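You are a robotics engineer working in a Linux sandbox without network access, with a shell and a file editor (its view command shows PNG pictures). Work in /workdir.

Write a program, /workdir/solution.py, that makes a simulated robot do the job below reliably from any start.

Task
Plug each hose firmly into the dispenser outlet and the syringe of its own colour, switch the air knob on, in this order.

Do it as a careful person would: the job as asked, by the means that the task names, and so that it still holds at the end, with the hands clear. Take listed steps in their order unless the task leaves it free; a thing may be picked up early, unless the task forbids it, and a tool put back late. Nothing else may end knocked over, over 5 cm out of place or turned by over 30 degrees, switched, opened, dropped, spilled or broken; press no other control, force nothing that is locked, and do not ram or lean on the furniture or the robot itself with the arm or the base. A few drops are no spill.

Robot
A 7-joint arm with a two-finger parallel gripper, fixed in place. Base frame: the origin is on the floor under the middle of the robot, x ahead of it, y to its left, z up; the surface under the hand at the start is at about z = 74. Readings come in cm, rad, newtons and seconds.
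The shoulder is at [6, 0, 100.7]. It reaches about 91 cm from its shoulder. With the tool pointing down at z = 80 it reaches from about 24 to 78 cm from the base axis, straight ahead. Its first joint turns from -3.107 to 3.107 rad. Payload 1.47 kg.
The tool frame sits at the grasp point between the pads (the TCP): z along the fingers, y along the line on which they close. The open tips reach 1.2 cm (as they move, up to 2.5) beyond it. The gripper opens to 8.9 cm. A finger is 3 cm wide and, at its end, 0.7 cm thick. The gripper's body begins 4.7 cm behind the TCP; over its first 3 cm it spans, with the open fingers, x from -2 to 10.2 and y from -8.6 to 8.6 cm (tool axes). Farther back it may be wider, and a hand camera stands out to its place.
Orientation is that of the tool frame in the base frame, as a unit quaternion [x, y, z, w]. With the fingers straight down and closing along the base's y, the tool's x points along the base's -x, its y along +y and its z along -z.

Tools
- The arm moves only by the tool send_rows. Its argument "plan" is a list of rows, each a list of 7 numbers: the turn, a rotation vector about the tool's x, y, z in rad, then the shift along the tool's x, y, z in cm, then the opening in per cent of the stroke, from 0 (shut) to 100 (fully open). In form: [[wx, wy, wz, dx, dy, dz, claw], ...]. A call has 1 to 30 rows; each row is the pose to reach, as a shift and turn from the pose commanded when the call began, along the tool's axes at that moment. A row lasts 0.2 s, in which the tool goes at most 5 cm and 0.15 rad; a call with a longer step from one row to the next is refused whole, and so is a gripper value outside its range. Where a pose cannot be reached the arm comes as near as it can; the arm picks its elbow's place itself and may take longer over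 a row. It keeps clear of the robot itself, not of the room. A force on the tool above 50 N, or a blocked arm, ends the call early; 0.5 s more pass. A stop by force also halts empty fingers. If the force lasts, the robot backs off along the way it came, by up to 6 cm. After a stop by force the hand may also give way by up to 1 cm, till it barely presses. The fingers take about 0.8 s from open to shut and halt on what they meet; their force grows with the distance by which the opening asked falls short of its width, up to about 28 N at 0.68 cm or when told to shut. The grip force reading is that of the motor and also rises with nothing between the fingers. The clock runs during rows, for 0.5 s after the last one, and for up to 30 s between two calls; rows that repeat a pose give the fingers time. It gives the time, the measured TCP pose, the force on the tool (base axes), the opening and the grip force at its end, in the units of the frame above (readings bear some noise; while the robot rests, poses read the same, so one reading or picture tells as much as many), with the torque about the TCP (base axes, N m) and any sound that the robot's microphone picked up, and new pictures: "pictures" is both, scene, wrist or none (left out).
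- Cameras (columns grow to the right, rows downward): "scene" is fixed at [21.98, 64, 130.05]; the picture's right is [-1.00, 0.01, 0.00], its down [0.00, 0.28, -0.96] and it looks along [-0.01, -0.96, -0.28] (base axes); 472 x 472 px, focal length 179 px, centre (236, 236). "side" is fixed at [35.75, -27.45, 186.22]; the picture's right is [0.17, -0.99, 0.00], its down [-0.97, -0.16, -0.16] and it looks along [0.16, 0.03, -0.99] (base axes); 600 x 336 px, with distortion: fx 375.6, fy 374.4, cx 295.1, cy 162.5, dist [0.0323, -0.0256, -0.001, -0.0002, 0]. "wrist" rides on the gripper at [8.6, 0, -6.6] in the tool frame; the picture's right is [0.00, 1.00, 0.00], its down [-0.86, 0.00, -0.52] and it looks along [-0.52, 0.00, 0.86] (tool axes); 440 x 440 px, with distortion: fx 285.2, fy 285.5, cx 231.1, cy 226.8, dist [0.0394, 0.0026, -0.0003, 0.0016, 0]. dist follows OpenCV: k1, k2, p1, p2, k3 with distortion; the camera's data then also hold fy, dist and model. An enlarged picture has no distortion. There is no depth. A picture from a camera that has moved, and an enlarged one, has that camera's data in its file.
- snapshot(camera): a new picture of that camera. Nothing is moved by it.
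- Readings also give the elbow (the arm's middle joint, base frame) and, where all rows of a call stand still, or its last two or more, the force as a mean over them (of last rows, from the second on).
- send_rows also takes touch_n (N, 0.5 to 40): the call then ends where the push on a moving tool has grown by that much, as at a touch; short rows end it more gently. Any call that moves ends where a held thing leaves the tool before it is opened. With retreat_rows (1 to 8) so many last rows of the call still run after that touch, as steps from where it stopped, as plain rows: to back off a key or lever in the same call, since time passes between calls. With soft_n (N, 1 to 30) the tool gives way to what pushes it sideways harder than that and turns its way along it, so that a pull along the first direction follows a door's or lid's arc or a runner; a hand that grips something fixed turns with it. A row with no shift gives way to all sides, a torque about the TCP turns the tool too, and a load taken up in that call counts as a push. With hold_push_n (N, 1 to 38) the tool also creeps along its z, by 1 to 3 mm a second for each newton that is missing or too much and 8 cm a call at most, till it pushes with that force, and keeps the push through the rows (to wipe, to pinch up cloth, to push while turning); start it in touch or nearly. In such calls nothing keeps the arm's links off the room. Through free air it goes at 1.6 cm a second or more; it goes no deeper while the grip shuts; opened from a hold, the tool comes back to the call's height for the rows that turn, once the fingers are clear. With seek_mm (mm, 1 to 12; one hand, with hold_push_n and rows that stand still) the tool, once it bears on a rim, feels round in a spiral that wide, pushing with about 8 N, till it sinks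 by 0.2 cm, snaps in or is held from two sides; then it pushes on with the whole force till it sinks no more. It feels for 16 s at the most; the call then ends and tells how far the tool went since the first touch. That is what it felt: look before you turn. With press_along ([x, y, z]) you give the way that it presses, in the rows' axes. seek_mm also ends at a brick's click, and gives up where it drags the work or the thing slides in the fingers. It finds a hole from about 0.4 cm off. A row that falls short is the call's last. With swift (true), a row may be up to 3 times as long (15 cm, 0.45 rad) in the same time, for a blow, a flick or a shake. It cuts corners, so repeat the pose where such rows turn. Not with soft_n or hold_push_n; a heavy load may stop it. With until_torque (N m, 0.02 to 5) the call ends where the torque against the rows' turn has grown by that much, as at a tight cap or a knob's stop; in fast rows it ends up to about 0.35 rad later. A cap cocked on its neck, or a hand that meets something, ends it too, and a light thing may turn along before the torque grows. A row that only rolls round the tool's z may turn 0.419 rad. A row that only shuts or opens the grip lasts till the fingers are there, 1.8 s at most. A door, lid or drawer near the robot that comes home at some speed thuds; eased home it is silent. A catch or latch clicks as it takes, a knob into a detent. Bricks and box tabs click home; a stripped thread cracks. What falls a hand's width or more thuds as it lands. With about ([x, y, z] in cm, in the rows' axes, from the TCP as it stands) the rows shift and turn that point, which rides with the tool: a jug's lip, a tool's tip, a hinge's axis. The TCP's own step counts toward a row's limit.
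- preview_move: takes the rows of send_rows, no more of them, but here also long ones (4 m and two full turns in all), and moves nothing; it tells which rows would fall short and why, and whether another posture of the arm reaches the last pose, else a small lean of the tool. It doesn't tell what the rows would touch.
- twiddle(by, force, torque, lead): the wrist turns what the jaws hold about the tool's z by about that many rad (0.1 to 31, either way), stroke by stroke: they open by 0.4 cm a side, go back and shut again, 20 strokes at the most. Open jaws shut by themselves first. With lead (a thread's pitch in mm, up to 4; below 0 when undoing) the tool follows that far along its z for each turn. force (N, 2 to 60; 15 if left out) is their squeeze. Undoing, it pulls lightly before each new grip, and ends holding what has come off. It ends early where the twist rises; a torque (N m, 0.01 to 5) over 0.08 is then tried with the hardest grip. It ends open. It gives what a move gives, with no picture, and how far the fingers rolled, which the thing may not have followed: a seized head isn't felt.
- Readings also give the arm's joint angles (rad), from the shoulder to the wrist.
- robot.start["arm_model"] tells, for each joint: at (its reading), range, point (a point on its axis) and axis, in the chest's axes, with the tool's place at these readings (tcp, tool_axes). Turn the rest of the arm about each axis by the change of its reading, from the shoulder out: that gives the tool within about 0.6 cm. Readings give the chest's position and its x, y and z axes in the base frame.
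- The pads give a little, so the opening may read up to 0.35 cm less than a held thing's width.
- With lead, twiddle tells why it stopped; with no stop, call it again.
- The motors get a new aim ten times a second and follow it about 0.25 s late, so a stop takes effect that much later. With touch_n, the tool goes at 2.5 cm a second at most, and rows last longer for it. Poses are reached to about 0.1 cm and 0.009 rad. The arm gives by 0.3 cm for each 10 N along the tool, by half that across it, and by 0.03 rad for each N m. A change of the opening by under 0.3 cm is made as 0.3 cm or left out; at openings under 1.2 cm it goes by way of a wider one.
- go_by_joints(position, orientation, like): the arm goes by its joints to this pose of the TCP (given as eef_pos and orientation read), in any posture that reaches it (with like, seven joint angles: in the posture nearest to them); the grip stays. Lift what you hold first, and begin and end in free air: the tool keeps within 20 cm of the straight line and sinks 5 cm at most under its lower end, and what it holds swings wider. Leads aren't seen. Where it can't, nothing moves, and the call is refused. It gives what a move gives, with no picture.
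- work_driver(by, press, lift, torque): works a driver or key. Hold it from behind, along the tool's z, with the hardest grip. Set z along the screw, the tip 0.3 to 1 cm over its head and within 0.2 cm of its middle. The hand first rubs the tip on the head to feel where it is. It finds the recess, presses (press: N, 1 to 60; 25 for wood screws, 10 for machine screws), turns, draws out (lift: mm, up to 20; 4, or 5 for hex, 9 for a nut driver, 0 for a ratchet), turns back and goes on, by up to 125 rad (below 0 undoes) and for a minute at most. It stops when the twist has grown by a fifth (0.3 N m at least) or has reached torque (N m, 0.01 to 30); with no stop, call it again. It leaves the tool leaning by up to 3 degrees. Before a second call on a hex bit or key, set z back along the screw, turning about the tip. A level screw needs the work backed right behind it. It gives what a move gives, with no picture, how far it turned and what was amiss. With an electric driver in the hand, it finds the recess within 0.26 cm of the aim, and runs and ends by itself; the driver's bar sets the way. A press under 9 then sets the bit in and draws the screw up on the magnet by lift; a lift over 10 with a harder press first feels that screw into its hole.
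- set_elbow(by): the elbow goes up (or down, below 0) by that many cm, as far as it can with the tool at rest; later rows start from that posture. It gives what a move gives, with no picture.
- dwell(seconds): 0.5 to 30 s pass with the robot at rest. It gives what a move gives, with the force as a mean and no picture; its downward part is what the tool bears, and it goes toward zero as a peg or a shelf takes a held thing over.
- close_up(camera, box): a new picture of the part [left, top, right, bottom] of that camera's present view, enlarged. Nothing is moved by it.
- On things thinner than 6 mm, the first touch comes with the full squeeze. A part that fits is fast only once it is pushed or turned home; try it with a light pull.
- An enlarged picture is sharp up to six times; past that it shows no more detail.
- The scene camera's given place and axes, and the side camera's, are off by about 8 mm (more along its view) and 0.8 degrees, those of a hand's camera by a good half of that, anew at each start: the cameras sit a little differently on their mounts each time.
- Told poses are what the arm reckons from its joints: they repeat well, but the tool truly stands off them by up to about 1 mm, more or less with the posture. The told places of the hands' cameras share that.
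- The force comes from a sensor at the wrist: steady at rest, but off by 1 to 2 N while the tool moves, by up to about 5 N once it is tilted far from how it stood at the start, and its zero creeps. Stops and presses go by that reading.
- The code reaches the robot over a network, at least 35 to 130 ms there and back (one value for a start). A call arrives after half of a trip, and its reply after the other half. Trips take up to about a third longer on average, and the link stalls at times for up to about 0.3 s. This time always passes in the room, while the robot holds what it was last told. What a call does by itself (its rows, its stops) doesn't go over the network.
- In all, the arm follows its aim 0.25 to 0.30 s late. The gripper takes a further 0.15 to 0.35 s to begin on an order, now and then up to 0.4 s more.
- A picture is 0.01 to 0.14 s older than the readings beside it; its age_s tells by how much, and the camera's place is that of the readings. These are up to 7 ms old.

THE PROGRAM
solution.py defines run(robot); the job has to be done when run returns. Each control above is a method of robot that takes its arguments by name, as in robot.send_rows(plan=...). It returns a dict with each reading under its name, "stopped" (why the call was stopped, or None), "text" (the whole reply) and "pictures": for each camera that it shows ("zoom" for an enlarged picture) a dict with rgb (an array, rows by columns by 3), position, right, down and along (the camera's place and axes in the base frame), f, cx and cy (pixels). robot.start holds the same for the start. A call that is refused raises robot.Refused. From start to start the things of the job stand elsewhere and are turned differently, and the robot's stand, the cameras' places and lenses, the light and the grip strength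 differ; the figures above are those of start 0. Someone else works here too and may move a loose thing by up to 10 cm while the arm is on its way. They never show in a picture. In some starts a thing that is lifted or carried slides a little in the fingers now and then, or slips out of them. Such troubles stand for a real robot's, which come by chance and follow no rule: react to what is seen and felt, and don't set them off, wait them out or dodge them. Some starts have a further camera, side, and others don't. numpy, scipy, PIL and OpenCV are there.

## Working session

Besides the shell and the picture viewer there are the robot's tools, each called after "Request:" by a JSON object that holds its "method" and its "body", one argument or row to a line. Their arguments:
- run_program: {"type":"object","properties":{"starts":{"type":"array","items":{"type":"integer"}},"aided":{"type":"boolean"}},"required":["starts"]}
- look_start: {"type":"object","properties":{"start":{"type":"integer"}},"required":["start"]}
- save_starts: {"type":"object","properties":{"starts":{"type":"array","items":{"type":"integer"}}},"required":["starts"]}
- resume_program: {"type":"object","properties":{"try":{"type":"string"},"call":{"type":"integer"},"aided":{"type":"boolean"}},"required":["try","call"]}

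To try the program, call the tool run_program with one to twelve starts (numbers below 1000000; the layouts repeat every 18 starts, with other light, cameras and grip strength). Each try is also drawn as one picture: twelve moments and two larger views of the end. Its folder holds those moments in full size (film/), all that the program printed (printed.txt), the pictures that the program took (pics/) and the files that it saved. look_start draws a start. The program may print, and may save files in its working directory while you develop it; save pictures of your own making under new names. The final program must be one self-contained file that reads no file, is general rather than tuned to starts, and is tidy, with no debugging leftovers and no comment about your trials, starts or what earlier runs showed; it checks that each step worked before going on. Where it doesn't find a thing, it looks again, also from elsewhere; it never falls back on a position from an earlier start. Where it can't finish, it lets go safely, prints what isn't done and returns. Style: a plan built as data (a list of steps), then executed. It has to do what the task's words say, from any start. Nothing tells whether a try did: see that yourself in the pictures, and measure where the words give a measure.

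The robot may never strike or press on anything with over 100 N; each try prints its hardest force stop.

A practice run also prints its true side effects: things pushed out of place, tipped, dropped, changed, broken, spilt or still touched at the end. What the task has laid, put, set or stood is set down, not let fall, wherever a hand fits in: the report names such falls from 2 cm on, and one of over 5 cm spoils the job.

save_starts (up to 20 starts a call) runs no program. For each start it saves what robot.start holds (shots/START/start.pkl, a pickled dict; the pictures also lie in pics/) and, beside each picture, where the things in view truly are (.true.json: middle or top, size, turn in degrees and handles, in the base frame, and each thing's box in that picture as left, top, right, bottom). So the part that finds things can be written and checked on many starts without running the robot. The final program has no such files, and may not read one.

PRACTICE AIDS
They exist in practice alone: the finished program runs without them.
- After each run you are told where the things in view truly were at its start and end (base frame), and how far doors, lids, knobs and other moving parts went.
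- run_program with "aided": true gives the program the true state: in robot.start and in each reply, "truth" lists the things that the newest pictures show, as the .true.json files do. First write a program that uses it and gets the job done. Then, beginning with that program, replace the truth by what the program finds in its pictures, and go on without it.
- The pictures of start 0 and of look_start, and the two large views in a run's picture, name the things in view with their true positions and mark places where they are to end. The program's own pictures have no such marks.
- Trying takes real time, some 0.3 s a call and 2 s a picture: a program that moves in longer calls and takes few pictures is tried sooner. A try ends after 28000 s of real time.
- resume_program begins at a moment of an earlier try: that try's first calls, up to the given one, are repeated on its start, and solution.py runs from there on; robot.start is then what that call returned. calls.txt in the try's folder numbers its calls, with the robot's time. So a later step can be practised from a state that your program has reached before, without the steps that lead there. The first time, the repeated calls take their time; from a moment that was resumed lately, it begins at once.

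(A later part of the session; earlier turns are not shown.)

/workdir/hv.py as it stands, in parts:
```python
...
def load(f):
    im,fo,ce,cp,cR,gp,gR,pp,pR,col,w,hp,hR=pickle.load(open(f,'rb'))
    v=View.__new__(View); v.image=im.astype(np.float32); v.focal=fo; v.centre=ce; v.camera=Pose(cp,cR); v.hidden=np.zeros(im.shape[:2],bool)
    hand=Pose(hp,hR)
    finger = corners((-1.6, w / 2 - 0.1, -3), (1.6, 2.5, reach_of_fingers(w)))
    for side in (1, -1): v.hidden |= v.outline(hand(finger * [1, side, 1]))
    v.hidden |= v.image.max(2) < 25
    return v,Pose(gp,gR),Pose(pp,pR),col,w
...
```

```bash
cd /workdir && sed -n 470,660p src/d_job.py
```

```text
                pushing = max(0.0, -shift @ plug.R[:, 0]) / 4 + (max(0.0, shift @ plug.R[:, 0]) if by_hose else 0.0)
                misplaced = 8 * max(0.0, local[0] - behind) + max(0.0, local[1] - lane)
                stale = sum(max(0.0, 5 - np.linalg.norm(grip.spot + shift - place)) for place in self.left_at[:-1])
                places.append((crowding + 0.3 * np.linalg.norm(shift) + pushing + misplaced + stale, motion))
        motions = [motion for _, motion in sorted(places, key=lambda pair: pair[0])[:100]]
        if socket.kind == 'syringe' and not partner.plugged:
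            ends = (motion * grip.pose() for motion in motions)
            yield from (end for end in ends if self.pilot.admits(end, grip.opening, 1.2))
        for pitch, trailing in [(pitch, True) for pitch in style.pick_pitches] + [(style.pick_pitches[0], False)]:
            for motion in motions:
                laid = motion * plug
                sprung = lying(laid.p, heading_of(laid.p - plug([-14, 0, 0])), tilt_of(plug))
                if (not trailing or self.ready(socket, sprung, pitch, 0.6)) and self.ready(socket, laid, pitch, 1.2):
                    yield motion * grip.pose()

    # -- taking and leaving

    def take(self, grip):
        """From the hover over a grip: come down, shut the fingers and check what they hold."""
        arm, pose = self.arm, grip.pose()
        arm.open_to(grip.opening)
        arm.slide(pose + 3 * UP, touch_n=8)
        if not arm.stopped:
            arm.slide(pose - (grip.thickness == HOSE) * 0.15 * UP, pace=0.45, touch_n=3)
        note('   down', arm.pose.p - pose.p, arm.force)  # DEV
        if arm.pose.p[2] > pose.p[2] + 0.35:
            self.tried.append(grip)
            raise Mishap('the hand came down on something')
        if arm.stopped:
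            arm.nudge(0.04 * UP)
        arm.open_to(0)
        self.taken_at = arm.pose
        note('   width', arm.width)  # DEV
        if not grip.thickness - 0.35 < arm.width < grip.thickness + 0.45:
            raise Mishap('the fingers did not get a clean hold')

    def let_go(self):
        """Open the fingers and lift them clear."""
        self.held = self.taken_at = None
        self.arm.open_to(self.RELEASE)
        self.arm.slide(self.arm.pose + 3 * UP, pace=1.0)

    def pick(self, socket):
        """Take the plug for socket off the table."""
        plug, pitch, close = self.free(socket)
        style = STYLES[socket.kind]
        grip = plug_grip(plug, style, pitch)
        hover = self.approach(grip, depth=self.FRONT_OF_HAND)
        self.tried.append(grip)
        if not self.pilot.reaches(hover, self.arm.width):
            self.arm.open_to(grip.opening)
        self.pilot.go(hover)
        view = self.bench.hide(self.eye.look(plug.p, margin=6.0))
        near = [pose for pose in find_plugs(view, socket.colour) if np.linalg.norm(pose.p - plug.p) < 2.5]
        if not near:
            raise Mishap('the plug is no longer where it was')
        note('   relook', near[0].p - plug.p, near[0].R[:, 0] @ plug.R[:, 0], [(t['centre'], t['yaw']) for t in self.eye.truth or [] if t['name'] == socket.colour + ' hose plug'], near[0].p, heading_of(near[0].R[:, 0]) / DEG - 90)  # DEV
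        plug = fit_resting([close, view], socket.colour, near[0])
        grip = plug_grip(plug, style, pitch)
        narrow = replace(grip, opening=grip.opening - 0.3)
        if not (Tangle(view, socket.colour, plug).spares(narrow) and self.approach(narrow, depth=0.0)):
            self.tried += 2 * [plug_grip(plug, style, other) for other in style.pick_pitches]
            raise Mishap('the plug does not lie free')
        self.take(grip)
        self.held = self.between_pads(self.arm.pose.inverse() * plug)
        self.held, self.match = self.fit_held(self.view_of_hand(socket.colour), socket.colour, self.held, self.STEADY)
        if self.match < 0.92:
            raise Mishap('the plug does not sit as it should')

    def put_back(self):
        """Lay a held plug down where it was taken, and free the hand."""
        arm = self.arm
        try:
            if self.held is not None and arm.width > 0.2:
                if np.linalg.norm(arm.pose.p - self.taken_at.p) > 4:
                    self.carry(self.taken_at + 3 * UP)
                arm.slide(self.taken_at, pace=0.5, touch_n=3)
        except Mishap:
            note('   put back:', repr(__import__('sys').exc_info()[1]))  # DEV
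            self.lower()
        self.let_go()

    def lower(self):
        """Take the hand back from the sockets and down until it meets something."""
        arm, bench = self.arm, self.bench
        back = max(0.0, bench.frame.local(arm.pose.p)[0] - bench.front + 12)
        arm.slide(arm.pose + UP, arm.pose + UP - back * bench.frame.R[:, 0], pace=1.0, touch_n=12)
        lowest = arm.pose(hand_points(round(arm.width, 1)))[:, 2].min()
        arm.slide(arm.pose - (lowest - TABLE - 0.5) * UP, pace=0.5, touch_n=4)

    def ways(self, low, high):
        """Ways for a held plug from low over the table to high before a socket, the plainest first."""
        bench, ways = self.bench, []
        turning = self.arm.chain.line(low, high, 100, 0.05)
        for back, rise in itertools.product((6, 10, 3), (3, 7)):
            before = high + bench.frame.R @ [-back, 0, rise if high.p[2] < TABLE + 12 else rise - 3]
            ways.append((abs(back - 6) + rise, [before]))
            for share, x, y, z in itertools.product((0.15, 0.5, 0.85), (-8, -4, 0, 4), (0, 5, 10), (-3, 2)):
                middle = Pose((low.p + before.p) / 2 + bench.frame.R @ [x, y, z], turning[int(share * len(turning))].R)
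                ways.append((abs(back - 6) + rise + 3 + abs(x) + y + 6 * abs(share - 0.5), [middle, before]))
        return [[low, *way, high] for _, way in sorted(ways, key=lambda pair: pair[0])]

    @staticmethod
    def lifted(pose):
        return pose + max(0.0, TABLE + 5.5 - pose.p[2]) * UP

    def route_for(self, held, routes):
        """The first of routes that has plenty of room for the hand with a plug, else the first that has enough."""
        return next((route for margin, route in itertools.product((1.2, 0.5, 0.25), routes)
                     if self.pilot.passable(route, 2 * CORNER, margin, held)), None)

    def carry(self, goal):
        """Bring the held plug to goal, by a way in front of the dispenser and the rack."""
        start = self.lifted(self.arm.pose)
        if np.linalg.norm(goal.p - self.taken_at.p) < 4:
            route = self.route_for(self.held, [way[::-1] for way in self.ways(goal, start)])
        else:
            route = self.route_for(self.held, self.ways(start, goal))
        if route is None:
            raise Mishap('there is no free way for the plug')
        note('   carry', [self.bench.frame.local(p.p) for p in route])  # DEV
        self.arm.move(*route, pace=2.0, turn=0.08)

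    @staticmethod
    def between_pads(held):
        """The nearest pose of a plug that two flat pads allow."""
        return Pose(held.p * [1, 0, 1], aligning(held.R[:, 0], unit(held.R[:, 0] * [1, 0, 1])) @ held.R)

    def view_of_hand(self, colour):
        """A picture of the held plug, with the fingers blanked out."""
        view = self.eye.look((self.arm.pose * self.held)(np.vstack([PLUG_BODY, PLUG_PIN])), margin=0.9)
        width = self.arm.width
        finger = corners((-1.6, width / 2 - 0.1, -3), (1.6, 2.5, reach_of_fingers(width)))
        for side in (1, -1):
            view.hidden |= view.outline(self.eye.hand_in(view)(finger * [1, side, 1]))
        view.hidden |= view.image.max(2) < 25
        view.fill_glare(colour, 1.2 * view.scale(self.arm.pose(self.held.p)))
        return view

    def fit_held(self, view, colour, guess, spread):
        hand = self.eye.hand_in(view)
        pose, match = fit_plug(view, colour, hand * guess, spread)
        change = (hand * self.held).inverse() * pose  # DEV
        note('   inspect', change.p, spin_of(change.R) / DEG, round(match, 3), self.arm.width, 'tip', change([TIP, 0, 0]) - [TIP, 0, 0])  # DEV
        pickle.dump((view.image.astype(np.float16), view.focal, view.centre, view.camera.p, view.camera.R, (hand * self.held).p, (hand * self.held).R, pose.p, pose.R, colour, self.arm.width, hand.p, hand.R), open(f'hand_{int(self.arm.clock):04d}.pkl', 'wb'))  # DEV
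        return self.between_pads(hand.inverse() * pose), match

    def inspect(self, colour):
        """How the plug sits in the fingers now: as it was taken, or as it is seen to have slid."""
        if self.arm.width < 1.3:
            raise Mishap('the plug has slipped out')
        view = self.view_of_hand(colour)
        held, match = self.fit_held(view, colour, self.held, self.STEADY)
        if np.linalg.norm(held.p - self.held.p) < 0.07 and match > self.match - 0.025:
            return self.held
        rolls = (0.0,) if self.arm.width > 1.64 else (0.5, 0.25, -0.25)
        guess = held
        for spread, pitches in ((self.SLID, (0,)), (self.SWUNG, (0, -0.2, 0.2))):
            fits = [self.fit_held(view, colour, guess.varied(np.array([0, 0, 0, roll, pitch, 0])), spread)
                    for roll in rolls for pitch in pitches]
            held, match = max(fits, key=lambda fit: fit[1])
            if match > self.match - 0.015:
                break
        strayed = np.linalg.norm(held([TIP, 0, 0]) - self.held([TIP, 0, 0]))
        if match < 0.93 or abs(self.held.local(held.p)[2]) > 0.6 or strayed > 0.75:
            raise Mishap('the plug has slid too far in the fingers')
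        return held

    # -- plugging in

    def lined_up(self, socket, held, gap, aim=(0, 0)):
        """The hand's pose that has the pin in line with socket, that far before it."""
        style, way = STYLES[socket.kind], self.bench.way_in(socket)
        axes = self.bench.attitude(style.heading, style.pitch)
        axes = aligning(axes @ held.R[:, 0], way) @ axes
        target = socket.hole - gap * way + self.bench.seated(socket).R @ [0, *aim]
        return Pose(target - axes @ held([TIP, 0, 0]), axes)

    def bear(self, way, force, tip, start, zero, yielding):
        """One step towards pushing tip with that force along way, with the hand turned as at start.

        Across way, the hand either yields to what it feels or keeps to the line that it started on.
        """
        arm = self.arm
        lacking, lever, drift = -force * way - (arm.force - zero), arm.pose.R @ tip, np.zeros(3)
        if not yielding:
            lacking, drift = (lacking @ way) * way, np.cross(way, np.cross(arm.pose(tip) - start(tip), way))
        give = -arm.chain.compliance(arm.joints) @ np.r_[lacking, np.cross(lever / 100, lacking)]
        righting = 0.6 * spin_of(start.R @ arm.pose.R.T)
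        arm.nudge(100 * give[:3] - np.cross(righting, lever) - drift, give[3:] + righting)
        note('     ', force, self.bench.frame.R.T @ (arm.force - zero), self.bench.frame.R.T @ (arm.pose(tip) - self.dbg), arm.width)  # DEV
```

```bash
cd /workdir && cat src/c_bench.py
```

```text
# ---------------------------------------------------------------------------- the bench

@dataclass(frozen=True)
class Style:
    """How the hand stands for one kind of socket. Headings count from the way into the outlets."""
    heading: float          # of the hand at the socket
    pick_pitches: tuple     # of the hand as it takes the plug, the best first
    pitch: float            # of the hand at the socket, after the best pick
    lead: float             # how far the fingers' front corner is ahead of the plug's middle
    shoulder_pitch: float   # of the hand as it pushes a plug from behind
    rest_heading: float     # the handiest way for the plug to lie


STYLES = {'outlet': Style(0.0, (12 * DEG,), 12 * DEG, 0.9, 45 * DEG, 80 * DEG),
          'syringe': Style(-170 * DEG, (52 * DEG, 43 * DEG, 34 * DEG), -38 * DEG, 1.3, -38 * DEG, -80 * DEG)}


@dataclass(eq=False)
class Socket:
    kind: str
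    colour: str
    hole: np.ndarray
    state: str = 'empty'    # then 'started' with a plug part way in, then 'home'
    snapped: bool = False   # whether its plug was heard to snap in
    presses: int = 0        # how often its plug was pressed with full force
    gap: float = PIN        # how far its plug stands off

    @property
    def plugged(self):
        return self.state != 'empty'

    def __str__(self):
        return f'{self.colour} {self.kind}'


class Bench:
    """The dispenser, the syringes and what else the arm must keep clear of.

    Its frame stands under the knob: x leads into the outlets, y to the left, z is the height.
    """

    DISPENSER = [((-4.6, -11.6, 0), (5.5, 7.6, TABLE + 8.6)), ((-1.6, -13.8, 0), (1.6, 9.8, TABLE + 0.7)),
                 ((-1.6, -1.6, 0), (1.6, 1.6, TABLE + 11.3))]
    ON = -45 * DEG
    EDGE = -31.5    # of the table
    SILL_AND_WALL = [((-200, -200, 98.5), (-21, -45.5, 104)), ((-200, -200, 0), (200, -65, 300))]

    def __init__(self, knob, syringes, shoulder):
        self.knob, self.shoulder = knob, shoulder
        self.sockets = [Socket('syringe', colour, hole) for colour, hole in syringes.items()]
        self.settle()

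    def settle(self):
        """Work out the frame and the obstacles from where the holes now are."""
        rows = [np.array([socket.hole for socket in self.of(kind)]) for kind in STYLES if self.of(kind)]
        along = np.linalg.svd(np.vstack([row - row.mean(0) for row in rows])[:, :2])[2][0]
        inward = np.array([-along[1], along[0], 0])
        self.heading = heading_of(inward * np.sign(inward @ (self.knob - self.shoulder)))
        self.frame = Pose(self.knob * [1, 1, 0], spin(self.heading * UP))
        caps = self.frame.local([socket.hole for socket in self.of('syringe')])
        low, high = caps.min(0) * [1, 1, 0], caps.max(0) * [1, 1, 0]
        self.rack = [(low + [-3.6, -2.8, 0], high + [3.2, 3.5, TABLE + 0.45]),
                     (low + [-1.0, -5.0, 0], high + [1.6, 5.6, TABLE + 0.7]),
                     (low + [1.5, -2.8, 0], high + [2.7, 3.5, TABLE + 9.6])]
        self.columns = [(cap * [1, 1, 0] - [1.4, 1.7, 0], cap + [1.4, 1.7, 0]) for cap in caps]
        self.front = min(low[0], self.DISPENSER[0][0][0])

    def of(self, kind):
        return [socket for socket in self.sockets if socket.kind == kind]

    def ranked(self, kind):
        """The sockets of that kind, from the one nearest to the other kind outwards."""
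        middle = np.mean([socket.hole for socket in self.sockets], axis=0)
        return sorted(self.of(kind), key=lambda socket: np.linalg.norm(socket.hole - middle))

    def partner(self, socket):
        return next(other for other in self.sockets if other.colour == socket.colour and other is not socket)

    def way_in(self, socket):
        return -UP if socket.kind == 'syringe' else self.frame.R[:, 0]

    def attitude(self, heading, pitch):
        return attitude(self.heading + heading, pitch)

    def seated(self, socket):
        """The pose of a plug that is home in socket."""
        way, left = self.way_in(socket), self.frame.R[:, 1]
        return Pose(socket.hole - BODY / 2 * way, np.column_stack([way, left, np.cross(way, left)]))

    def plug_boxes(self):
        ends = [self.frame.local([socket.hole, socket.hole - 4.5 * self.way_in(socket)])
                for socket in self.sockets if socket.plugged]
        return [(end.min(0) - CORNER, end.max(0) + CORNER) for end in ends]

    def boxes(self):
        return self.DISPENSER + self.rack + self.columns + self.plug_boxes()

    def gap(self, points, boxes):
        """The least distance from points to boxes, below zero inside one."""
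        boxes = np.array(boxes, float)
        local = self.frame.local(points)[:, None]
        beyond = np.maximum(boxes[:, 0] - local, local - boxes[:, 1])
        return (np.linalg.norm(np.maximum(beyond, 0), axis=2) + np.minimum(beyond.max(2), 0)).min()

    def hide(self, view):
        """Blank out the coloured parts of the dispenser and the syringes in view, with their plugs."""
        collar = corners((-0.2, -2.1, -2.1), (0.2, 2.1, 2.1)) @ self.frame.R.T
        shapes = [self.frame(corners(low + [-0.5, -0.5, TABLE + 2.2], high + 0.5)) for low, high in self.columns]
        shapes += [self.frame(corners(low - 0.3, high + 0.3)) for low, high in self.plug_boxes()]
        shapes += [socket.hole + collar for socket in self.of('outlet')]
        for shape in shapes:
            view.hidden |= view.outline(shape)
        return view


class Canopy:
    """How high the hoses of those colours hang over each spot in front of the station, as views show it."""

    CELL = 0.6
    GRID = (40, 100, 40)

    def __init__(self, bench, views=(), colours=()):
        self.frame = Pose(bench.frame([bench.front - 24, -46, TABLE + 3]), bench.frame.R)
        self.top = np.zeros(self.GRID[:2])
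        cells = self.frame(np.moveaxis(np.indices(self.GRID), 0, -1) * self.CELL)
        for colour in colours:
            labels, _ = ndimage.label(carve(views, colour, cells.reshape(-1, 3)).reshape(self.GRID), np.ones((3, 3, 3)))
            hung = (labels > 0) & (np.bincount(labels.ravel())[labels] >= 15)
            self.top = np.maximum(self.top, (hung * cells[..., 2]).max(2))
        self.top = ndimage.grey_dilation(self.top, footprint=disc(2))

    def covers(self, points):
        cells = self.frame.local(points)[:, :2] / self.CELL
        return (ndimage.map_coordinates(self.top, cells.T, order=0) > points[:, 2] - 0.5).any()


@dataclass(frozen=True)
class Grip:
    """A grip on something that lies on the table. The fingers' lowest edge comes down over spot."""
    spot: np.ndarray
    heading: float
    pitch: float
    thickness: float = 2 * CORNER
    opening: float = 2.7
    height: float = 0.1

    def pose(self):
        axes = attitude(self.heading, self.pitch)
        lowest = axes @ [-PAD * np.sign(self.pitch), 0, reach_of_fingers(self.thickness)]
        return Pose(np.r_[self.spot[:2], TABLE + self.height] - lowest, axes)

    def resembles(self, other):
        return (np.linalg.norm(self.spot - other.spot) < 1.0 and abs(wrap(self.heading - other.heading)) < 10 * DEG
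                and abs(self.pitch - other.pitch) < 3 * DEG and abs(self.height - other.height) < 0.3)

    def footprint(self, skip):
        """Points on the table that the fingers come down on or sweep over, but for skip next to the thing."""
        tip = reach_of_fingers(self.opening)
        edge = self.pose()([[x, 0, z] for x in np.linspace(-PAD, PAD, 13) for z in np.linspace(tip - 2, tip, 9)])
        along = (edge[edge[:, 2] < TABLE + self.height + 0.7] - self.spot) @ towards(self.heading)
        across = np.arange(self.thickness / 2 + skip, self.opening / 2 + 0.85, 0.12)
        points = [[x, y, 0] for x in np.arange(along.min(), along.max(), 0.15) for y in (*across, *-across)]
        return Pose(np.r_[self.spot[:2], TABLE + HOSE / 2], spin(self.heading * UP))(points)


class Tangle:
    """What lies in the fingers' way round a plug of that colour, as one view shows it."""

    def __init__(self, view, colour, plug):
        self.view = view
        self.others = view.clutter & ~view.mask(colour)
        self.all = view.clutter & ~view.outline(plug(PLUG_BODY * 1.15))
        self.plugs = np.any([view.thick(view.mask(each)) for each in COLOURS], axis=0) & self.all
        self.loose = [(each, other) for each in COLOURS if each != colour for other in find_plugs(view, each)]
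        for each, other in self.loose:
            self.plugs |= view.outline(other(PLUG_PIN)) | view.outline(other(PLUG_FERRULE))
            self.plugs |= view.outline(other(PLUG_NECK)) & view.mask(each)

    def share(self, mask, points):
        return self.view.sample(mask, points, outside=1).mean()

    def covers(self, plug):
        """Whether another hose lies across plug."""
        return self.share(self.others, plug([[x, 0, 0.4] for x in np.arange(-2.8, TIP, 0.1)])) > 0.05

    def fouling(self, plug, laid):
        """How badly the hose sweeps over other plugs, or comes to lie on them, when plug goes to laid."""
        lines = np.linspace(plug([-13, 0, 0]), np.linspace(plug.p, laid.p, 9)[3:], 25)
        gaps = [np.linalg.norm(lines - other.p, axis=2).min(0) for _, other in self.loose]
        return sum(max(0.0, 3 - gap[-1]) + max(0.0, 2 - gap.min()) for gap in gaps)

    def spares(self, grip):
        """Whether the fingers miss the other plugs and, unless they stay above them, the hoses."""
        hoses = [] if grip.height > HOSE else [(self.all, 0.2), (self.others, -0.04)]
        return all(self.share(mask, grip.footprint(skip)) < 0.012 for mask, skip in [(self.plugs, 0.2), *hoses])


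def plug_grip(plug, style, pitch):
    """A grip with which a plug goes into a socket of that style. The pitch counts from the plug's own."""
    front = np.array([style.lead, 0, Grip.height - FLAT + 2 * PAD * np.sin(pitch)])
    lowest = min(plug([front, front - 2 * PAD * attitude(0, pitch)[:, 0]]), key=lambda corner: corner[2])
    return Grip(lowest, heading_of(plug.R[:, 0]), pitch - tilt_of(plug), height=lowest[2] - TABLE)


def spare_grips(plug):
    """Grips on a plug that serve to shift it, the handiest first."""
    heading, grips = heading_of(plug.R[:, 0]), []
    for flip, pitch, ahead, skew in itertools.product((0, np.pi), np.array([0, -15, 12, 25, 40, 52, 56]) * DEG,
                                                      (0.0, 0.7, -0.7, 1.25), np.array([0, 15, -15]) * DEG):
        grip = Grip(plug.p + ahead * towards(heading), heading + flip + skew, pitch)
        cost = abs(pitch) + abs(ahead) + flip / 4 + 6 * abs(skew)
        grips.append((cost, grip))
        if abs(pitch) < 30 * DEG and not skew:
            grips.append((3 + cost + 3 * abs(pitch), replace(grip, height=HOSE + 0.06)))
    return [grip for _, grip in sorted(grips, key=lambda pair: pair[0])]


def rakes(plug, inward):
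    """Places for the shut fingers on the far side of a plug, the handiest first."""
    return [Grip(plug.p + behind * towards(inward), inward + turn * DEG, pitch * DEG, 0.0, 0.0, height)
            for height, behind, pitch, turn in itertools.product((0.75, 1.1), (0.8, 0.3), (50, 56, 40, 25, 0),
                                                                 (0, -30, 30, 180, -150, 150))]


def hose_grips(hose, end):
    """Grips on the stretches of a hose, those near the point end and upright first."""
    grips = [Grip(point, along + flip, pitch, HOSE, 1.8) for point, along in hose for flip in (0, np.pi)
             for pitch in np.array([0, -15, 12, 25, 40]) * DEG if np.linalg.norm(point - end) > 3]
    return sorted(grips, key=lambda grip: np.linalg.norm(grip.spot - end) + 4 * abs(grip.pitch))


class Pilot:
    """Takes the hand about the bench without touching anything."""

    HIGH = TABLE + 25
    FOLDED = 2.7    # the elbow angle beyond which the arm is in its own way when it swings

    def __init__(self, arm, bench):
        self.arm, self.bench, self.chain = arm, bench, arm.chain
        self.canopy = Canopy(bench)

    def clearance(self, pose, width, joints=None, held=None):
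        """The room round the hand, the plug that it holds and, given the joints, the forearm."""
        hand = pose(hand_points(round(width, 1)))
        points = hand if held is None else np.vstack([hand, (pose * held)(np.vstack([PLUG_BODY, PLUG_PIN]))])
        bulk = hand[hand_points(round(width, 1))[:, 2] < -4.5]
        room = min(self.bench.gap(points, self.bench.boxes()), self.bench.gap(hand, self.bench.SILL_AND_WALL) - 1.5,
                   bulk[:, 2].min() - TABLE - 1.4)
        if joints is not None:
            elbow, wrist = self.chain.forward(joints)[1][[3, 5]]
            links = np.vstack([np.linspace(elbow, wrist, 8), np.linspace(wrist, pose([0, 0, -25]), 3)])
            room = min(room, self.bench.gap(links, self.bench.SILL_AND_WALL) - 7, self.chain.off_post(joints))
        return room

    def passable(self, route, width, margin, held=None):
        """Whether the arm can follow the lines through route, with that much room or as much as at its ends."""
        joints = self.chain.posture(route[0])
        ends = [(pose.p, self.clearance(pose, width, held=held)) for pose in (route[0], route[-1])]
        for start, end in zip(route, route[1:]):
            for pose in self.chain.line(start, end, 2.0, 0.15):
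                joints = None if joints is None else self.chain.solve(pose, joints, centring=2)
                needed = min(margin, *[room - 0.15 + 0.1 * np.linalg.norm(pose.p - point) for point, room in ends])
                if joints is None or self.clearance(pose, width, joints, held) < needed:
                    return False
        return True

    def snags(self, route, width, depth=30.0):
        """Whether the hand, back to that depth, comes under or against a hanging hose on the way through route."""
        hand = hand_points(width)[hand_points(width)[:, 2] > -depth]
        poses = itertools.chain(route[:1], *[self.chain.line(*leg, 1.5, 0.15) for leg in zip(route, route[1:])])
        return self.canopy.top.any() and any(self.canopy.covers(pose(hand)) for pose in poses)

    def admits(self, pose, width, margin):
        roll = self.chain.heading(pose) - self.chain.bearing(pose.p)
        if self.clearance(pose, width) < margin or abs(roll) > 172 * DEG:
            return False
        joints = self.chain.posture(pose)
        return joints is not None and self.clearance(pose, width, joints) >= margin

    def hub(self):
        return Pose(self.bench.frame([-19, -10, self.HIGH + 5]), self.bench.attitude(0, 10 * DEG))

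    def exits(self, pose, width):
        """Poses in the open, above pose or towards the hub, from which the arm may swing."""
        raised = pose + max(0.0, self.HIGH - pose.p[2]) * UP
        inward = (self.hub().p - raised.p) * [1, 1, 0]
        for share, sink in ((0, 0), (0.3, 0), (0.6, 0), (0.3, 6), (1, 0), (0, -6), (0.6, 9), (1, 9)):
            candidate = raised + share * inward - sink * UP * (pose.p[2] < self.HIGH - sink)
            for _ in range(4):
                if not self.admits(candidate, width, 2.0):
                    break
                if self.chain.posture(candidate)[3] < self.FOLDED:
                    if self.passable([pose, candidate], width, 1.5):
                        yield candidate
                    break
                candidate += 3 * towards(self.chain.bearing(candidate.p)) + 1.5 * UP

    def reaches(self, pose, width, margin=0.5):
        return self.admits(pose, width, margin) and next(self.exits(pose, width), None) is not None

    def swings_clear(self, start, end, width):
        path = [(self.chain.forward(joints)[0], joints) for joints in np.linspace(start, end, 14)]
        floor = min(path[0][0].p[2], path[-1][0].p[2], self.HIGH) - 4
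        return all(pose.p[2] > floor and self.clearance(pose, width, joints) > 1.5 for pose, joints in path)

    def swing_to(self, pose):
        """Swing to a pose in the open, directly or by way of the hub. False where the robot finds no way."""
        arm, posture = self.arm, self.chain.posture(pose)
        if self.swings_clear(arm.joints, posture, arm.width) and arm.swing(pose, posture):
            return True
        note('   via hub')  # DEV
        if not arm.swing(self.hub(), self.chain.posture(self.hub())):
            arm.move(self.hub())
        return arm.swing(pose, posture)

    def leave(self):
        """Take the hand up into the open, by the first exit that the arm can get to."""
        arm = self.arm
        for pose in itertools.chain(self.exits(arm.pose, arm.width), [arm.pose + 6 * UP]):
            with suppress(Short):
                if np.linalg.norm(pose.p - arm.pose.p) > 1.5:
                    arm.move(pose, pace=4.0)
                return
            note('   exit short', self.bench.frame.local(pose.p), self.bench.frame.local(arm.pose.p), arm.joints)  # DEV
        raise Mishap('the hand cannot get into the open')

    def go(self, goal):
        """Take the empty hand to goal, over the top of everything."""
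        arm, width = self.arm, self.arm.width
        if np.linalg.norm(goal.p - arm.pose.p) < 0.3 and np.linalg.norm(spin_of(goal.R @ arm.pose.R.T)) < 0.02:
            return
        self.leave()
        entry = next((entry for entry in self.exits(goal, width) if self.swing_to(entry)), None)
        if entry is None:
            raise Mishap('there is no free way to that place')
        if np.linalg.norm(goal.p - entry.p) > 0.1:
            arm.move(goal, pace=4.0, **({'touch_n': 15} if self.clearance(goal, width) < 2 else {}))
```

```bash
cd /workdir && md5sum solution.py final_a.py && cat pf.py | head -40 && cat mkx.py && cat e1.py && cat t70.py && cat why.py | head -80
```

```text
262273b433827b846a1853b9ff602d9b  solution.py
262273b433827b846a1853b9ff602d9b  final_a.py
# pf.py run t0 t1 fmin fmax cols size : pictures in a time window, by focal length
exec(open('t42.py').read().split("if __name__")[0])
import subprocess
d=sys.argv[1]; t0,t1,f0,f1=map(float,sys.argv[2:6])
P=[(t,f) for t,f in pics(d) if t0<t<t1 and f0<json.load(open(f[:-4]+'.json'))['f']<f1]
print([(t,f.split('/')[-1][:3]) for t,f in P])
subprocess.run(['python','mont.py','m.png',sys.argv[6],sys.argv[7],*[f for _,f in P]])
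import sys,base64,subprocess
# usage: mkx.py cal.pkl exp.py
cal=base64.b64encode(open(sys.argv[1],'rb').read()).decode()
open('x_tmp.py','w').write(open('x_resume.py').read()+f'CAL = {cal!r}\n'+open(sys.argv[2]).read())
subprocess.run(['python','build.py','x_tmp.py'],check=True)
def run(robot):
    job = mkjob(robot, CAL); b = job.bench; arm = job.arm; arm.opening = 100 * job.RELEASE / STROKE
    for s in b.sockets: s.state = 'home'; s.snapped = True
    s = sock(job, 'syringe', 'yellow'); s.state = 'started'; s.snapped = False; s.gap = 0.6
    for step in make_plan()[10:]:
        print(step.aim, perform(job, step), arm.clock)
exec(open('why.py').read())
d='runs/056_start139'; job=mkjob(13,'runs/048_start139/cal.pkl'); b=job.bench
for s in b.sockets: s.state='home'
s=S(job,'syringe','yellow'); s.state='empty'
job.pilot.canopy=Canopy(b,[raw(f'{d}/pics/{n}_zoom.png',job) for n in (528,530,533)],['green','red'])
v=loadv(f'{d}/pics/536_zoom.png',job); plug=find_plugs(v,'yellow')[0]
print(b.frame.local(plug.p), b.rack, b.columns)
why(job,s,v,plug)
C=collections.Counter()
for g in rakes(plug,b.heading):
    pose=g.pose(); gp=b.gap(pose(hand_points(0.0)), b.boxes())
    C['gap' if gp<0.25 else 'snag' if job.pilot.snags([pose],0.0) else 'admit' if not job.pilot.admits(pose,0.,0.25) else 'appr' if job.approach(g) is None else 'ok']+=1
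print(C)
for head in range(-180,180,15):
    out=[]
    for pitch in (-25,-15,0,12,25,40,50,56):
        grip = Grip(plug.p, b.heading + head * DEG, pitch * DEG); pose=grip.pose(); w=2.7
        g=b.gap(pose(hand_points(w)), b.boxes())
        out.append(f"{g:5.1f}{' ' if g<0.25 else 'a' if not job.pilot.admits(pose,w,0.25) else 's' if job.pilot.snags([pose],w) else 'x' if job.approach(grip) is None else '*'}")
    print(f'{head:5d}',*out)
exec(open('t42.py').read().split("if __name__")[0])
import collections
def raw(f,job):
    dd=json.load(open(f[:-4]+'.json')); dd['rgb']=np.array(Image.open(f).convert('RGB')); return View(dd,job.eye.mount,job.eye.gain)
def reason(job,grip,tangle):
    b,pilot,pose,w=job.bench,job.pilot,grip.pose(),grip.opening
    if b.gap(pose(hand_points(w)),b.boxes())<0.25: return 'gap'
    if not tangle.spares(grip): return 'tangle'
    if not pilot.admits(pose,w,0.25): return 'admits'
    if pilot.snags([pose],w): return 'snag'
    if job.approach(grip) is None: return 'approach'
    return 'ok'
def why(job,socket,v,plug,show=('ok','approach','snag','admits')):
    T=Tangle(v,socket.colour,plug); b=job.bench
    for name,grips in (('plug',spare_grips(plug)),('hose',job.grips_on_hose(socket,v,plug.p))):
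        R=[(reason(job,g,T),g) for g in grips]; print(name,collections.Counter(r for r,_ in R))
        for r in show:
            for g in [g for rr,g in R if rr==r][:5]:
                print('  ',r,b.frame.local(g.spot),round(wrap(g.heading-b.heading)/DEG),round(g.pitch/DEG),g.height,'gap',round(b.gap(g.pose()(hand_points(g.opening)),b.boxes()),2))
def S(job,kind,colour): return next(s for s in job.bench.of(kind) if s.colour==colour)
```

```bash
cd /workdir && python - <<'E'
from PIL import Image
import glob,json
fs=sorted(glob.glob('runs/059_start146/pics/*_zoom.png'))
print(len(fs))
sel=[f for f in fs if int(f.split('/')[-1][:3])>=296]
W=320
cols=6
rows=(len(sel)+cols-1)//cols
im=Image.new('RGB',(cols*W,rows*W))
from PIL import ImageDraw
for i,f in enumerate(sel):
    a=Image.open(f).convert('RGB').resize((W,W))
    ImageDraw.Draw(a).text((4,4),f.split('/')[-1][:3],fill=(255,0,255))
    im.paste(a,((i%cols)*W,(i//cols)*W))
im.save('m.png'); print(im.size)
E
```

```text
91
(1920, 2240)
```

View /workdir/m.png

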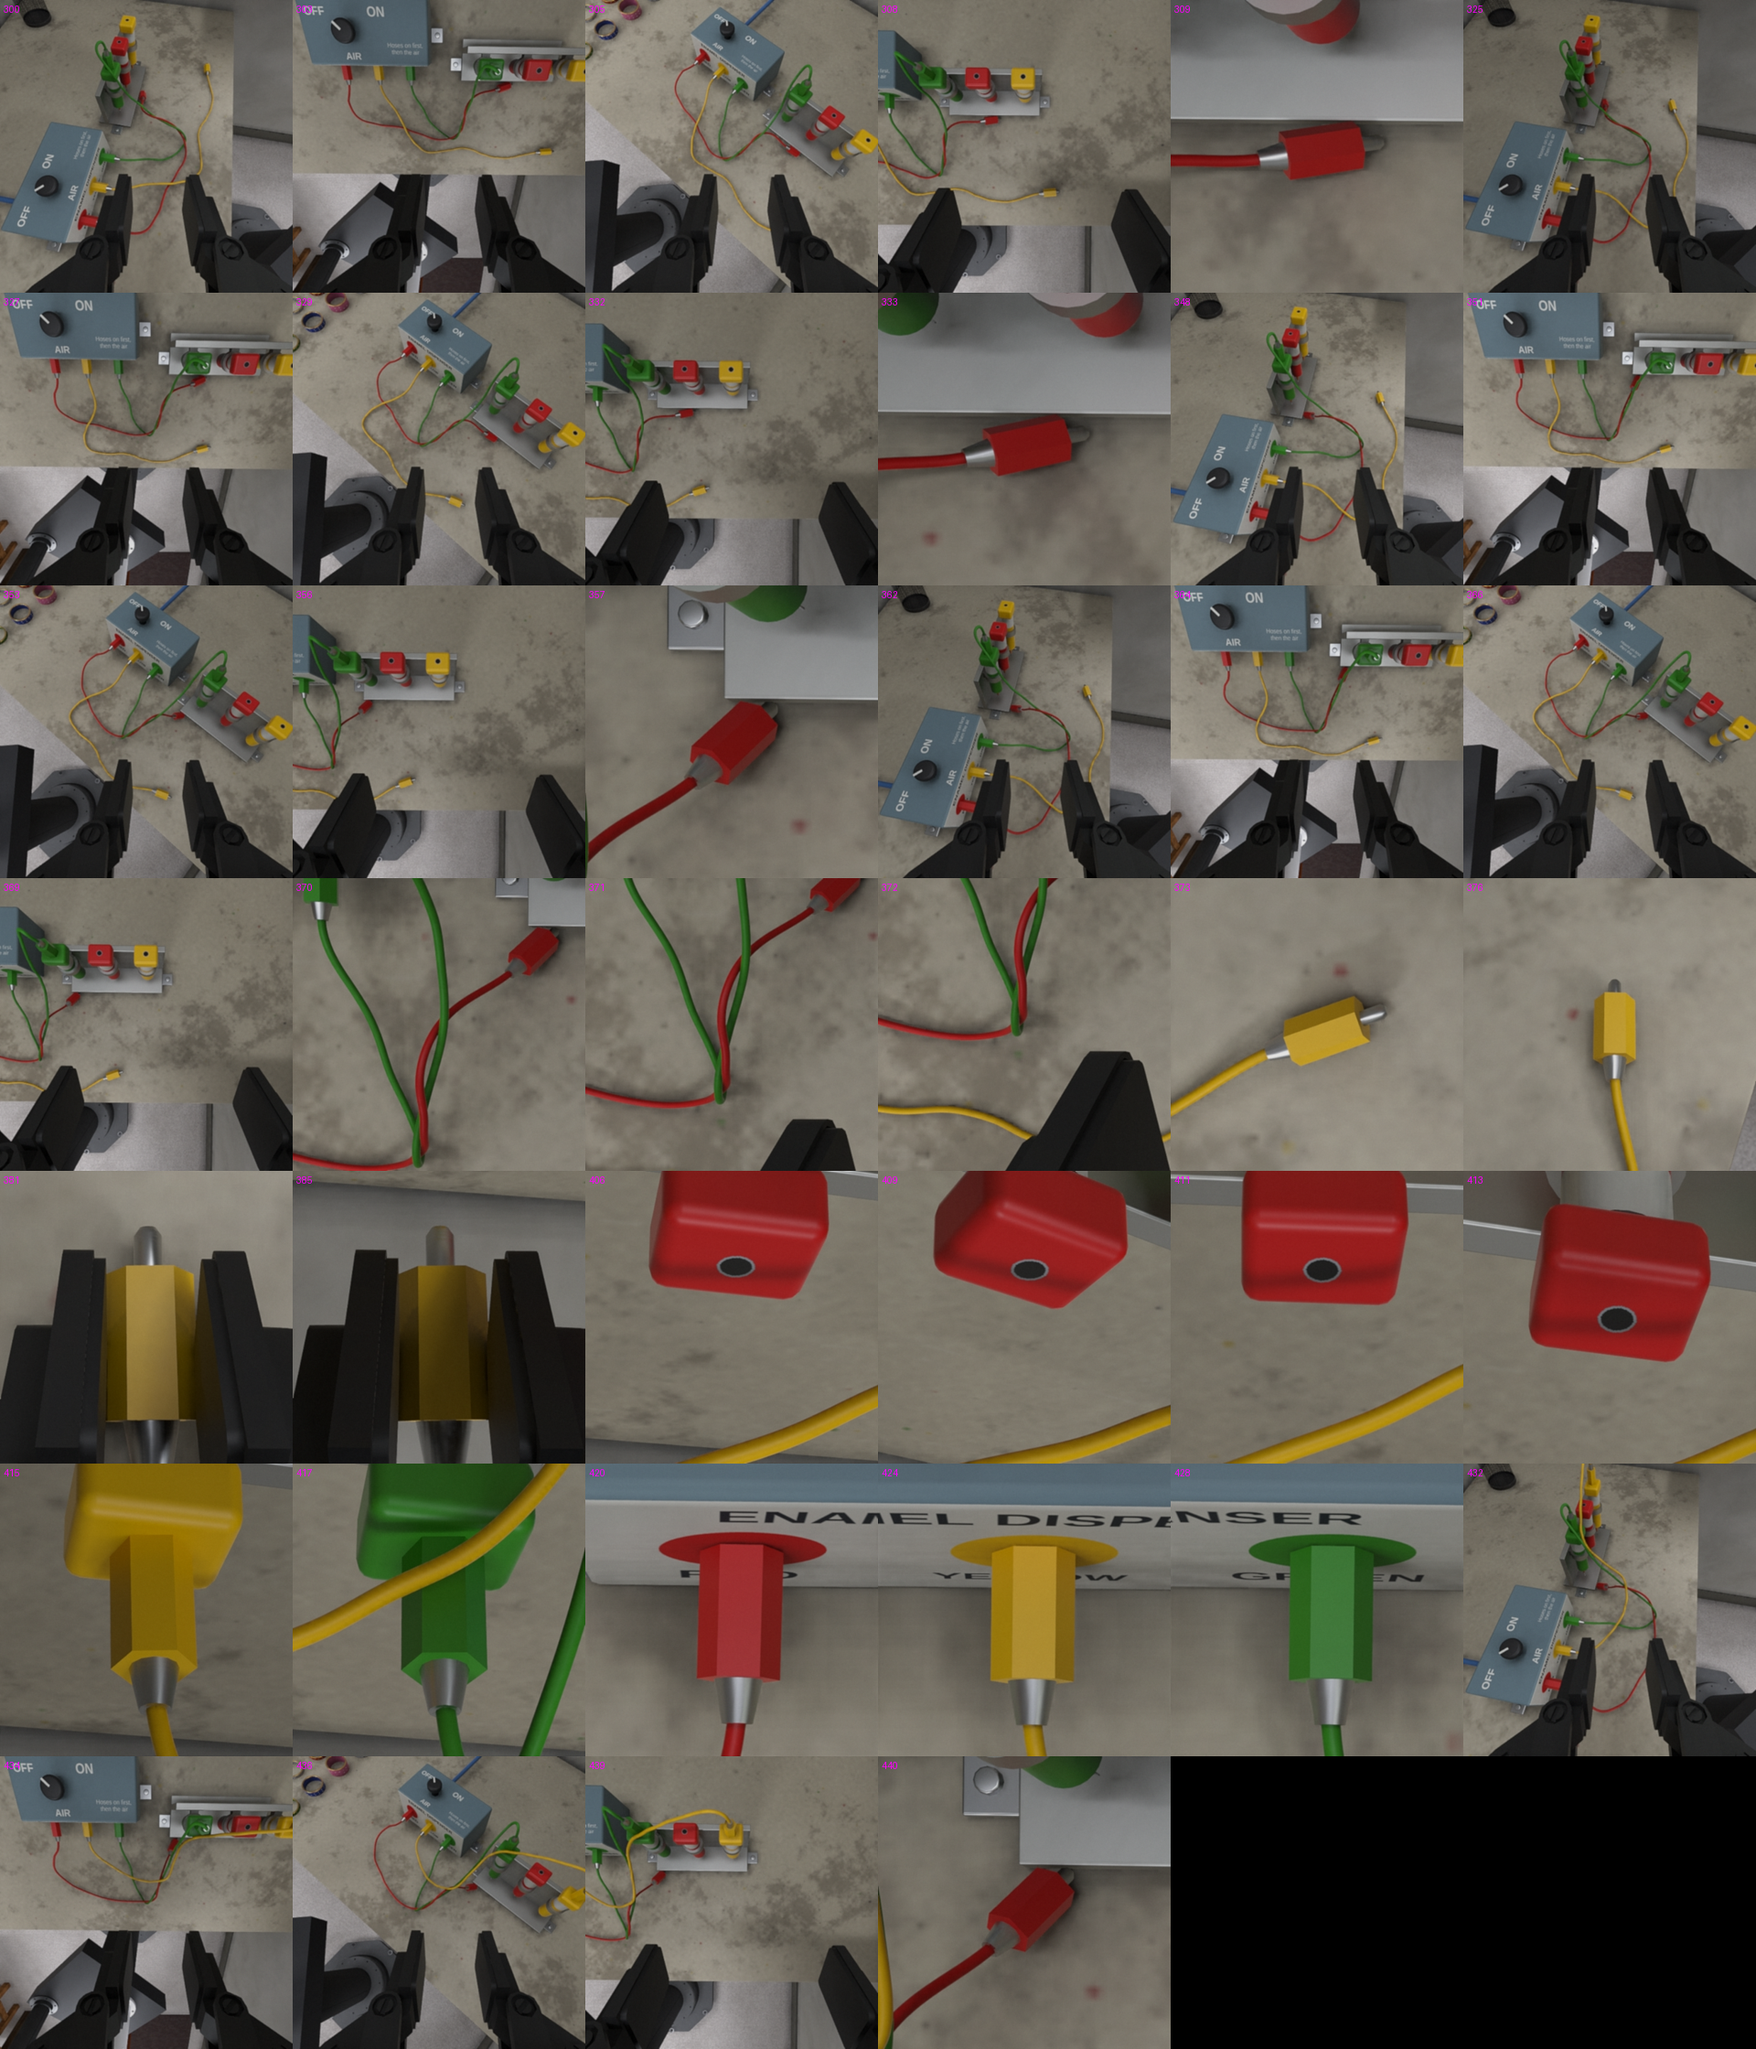

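```bash
cd /workdir && python - <<'E'
from PIL import Image
import glob,json
fs=sorted(glob.glob('runs/059_start146/pics/*_zoom.png'))
sel=[f for f in fs if 60<=int(f.split('/')[-1][:3])<=309 and json.load(open(f[:-4]+'.json'))['f']<2600]
print([(f.split('/')[-1][:3],round(json.load(open(f[:-4]+'.json'))['f'])) for f in sel])
W=440
cols=4
sel=sel[-16:]
rows=(len(sel)+cols-1)//cols
im=Image.new('RGB',(cols*W,rows*W))
from PIL import ImageDraw
for i,f in enumerate(sel):
    a=Image.open(f).convert('RGB').resize((W,W))
    ImageDraw.Draw(a).text((4,4),f.split('/')[-1][:3],fill=(255,0,255))
    im.paste(a,((i%cols)*W,(i//cols)*W))
im.save('m.png'); print(im.size)
E
```

```text
[('060', 953), ('063', 953), ('067', 293), ('068', 293), ('069', 293), ('072', 293), ('073', 1746), ('092', 293), ('093', 1746), ('097', 788), ('103', 912), ('106', 912), ('133', 293), ('134', 1750), ('152', 293), ('153', 1746), ('170', 293), ('171', 1744), ('187', 293), ('188', 1744), ('191', 788), ('197', 912), ('199', 925), ('224', 293), ('225', 1746), ('228', 788), ('234', 912), ('236', 925), ('263', 293), ('264', 1014), ('265', 1015), ('266', 1748), ('270', 839), ('275', 1030), ('277', 1030), ('300', 293), ('303', 293), ('305', 293), ('308', 293), ('309', 1750)]
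(1760, 1760)
```

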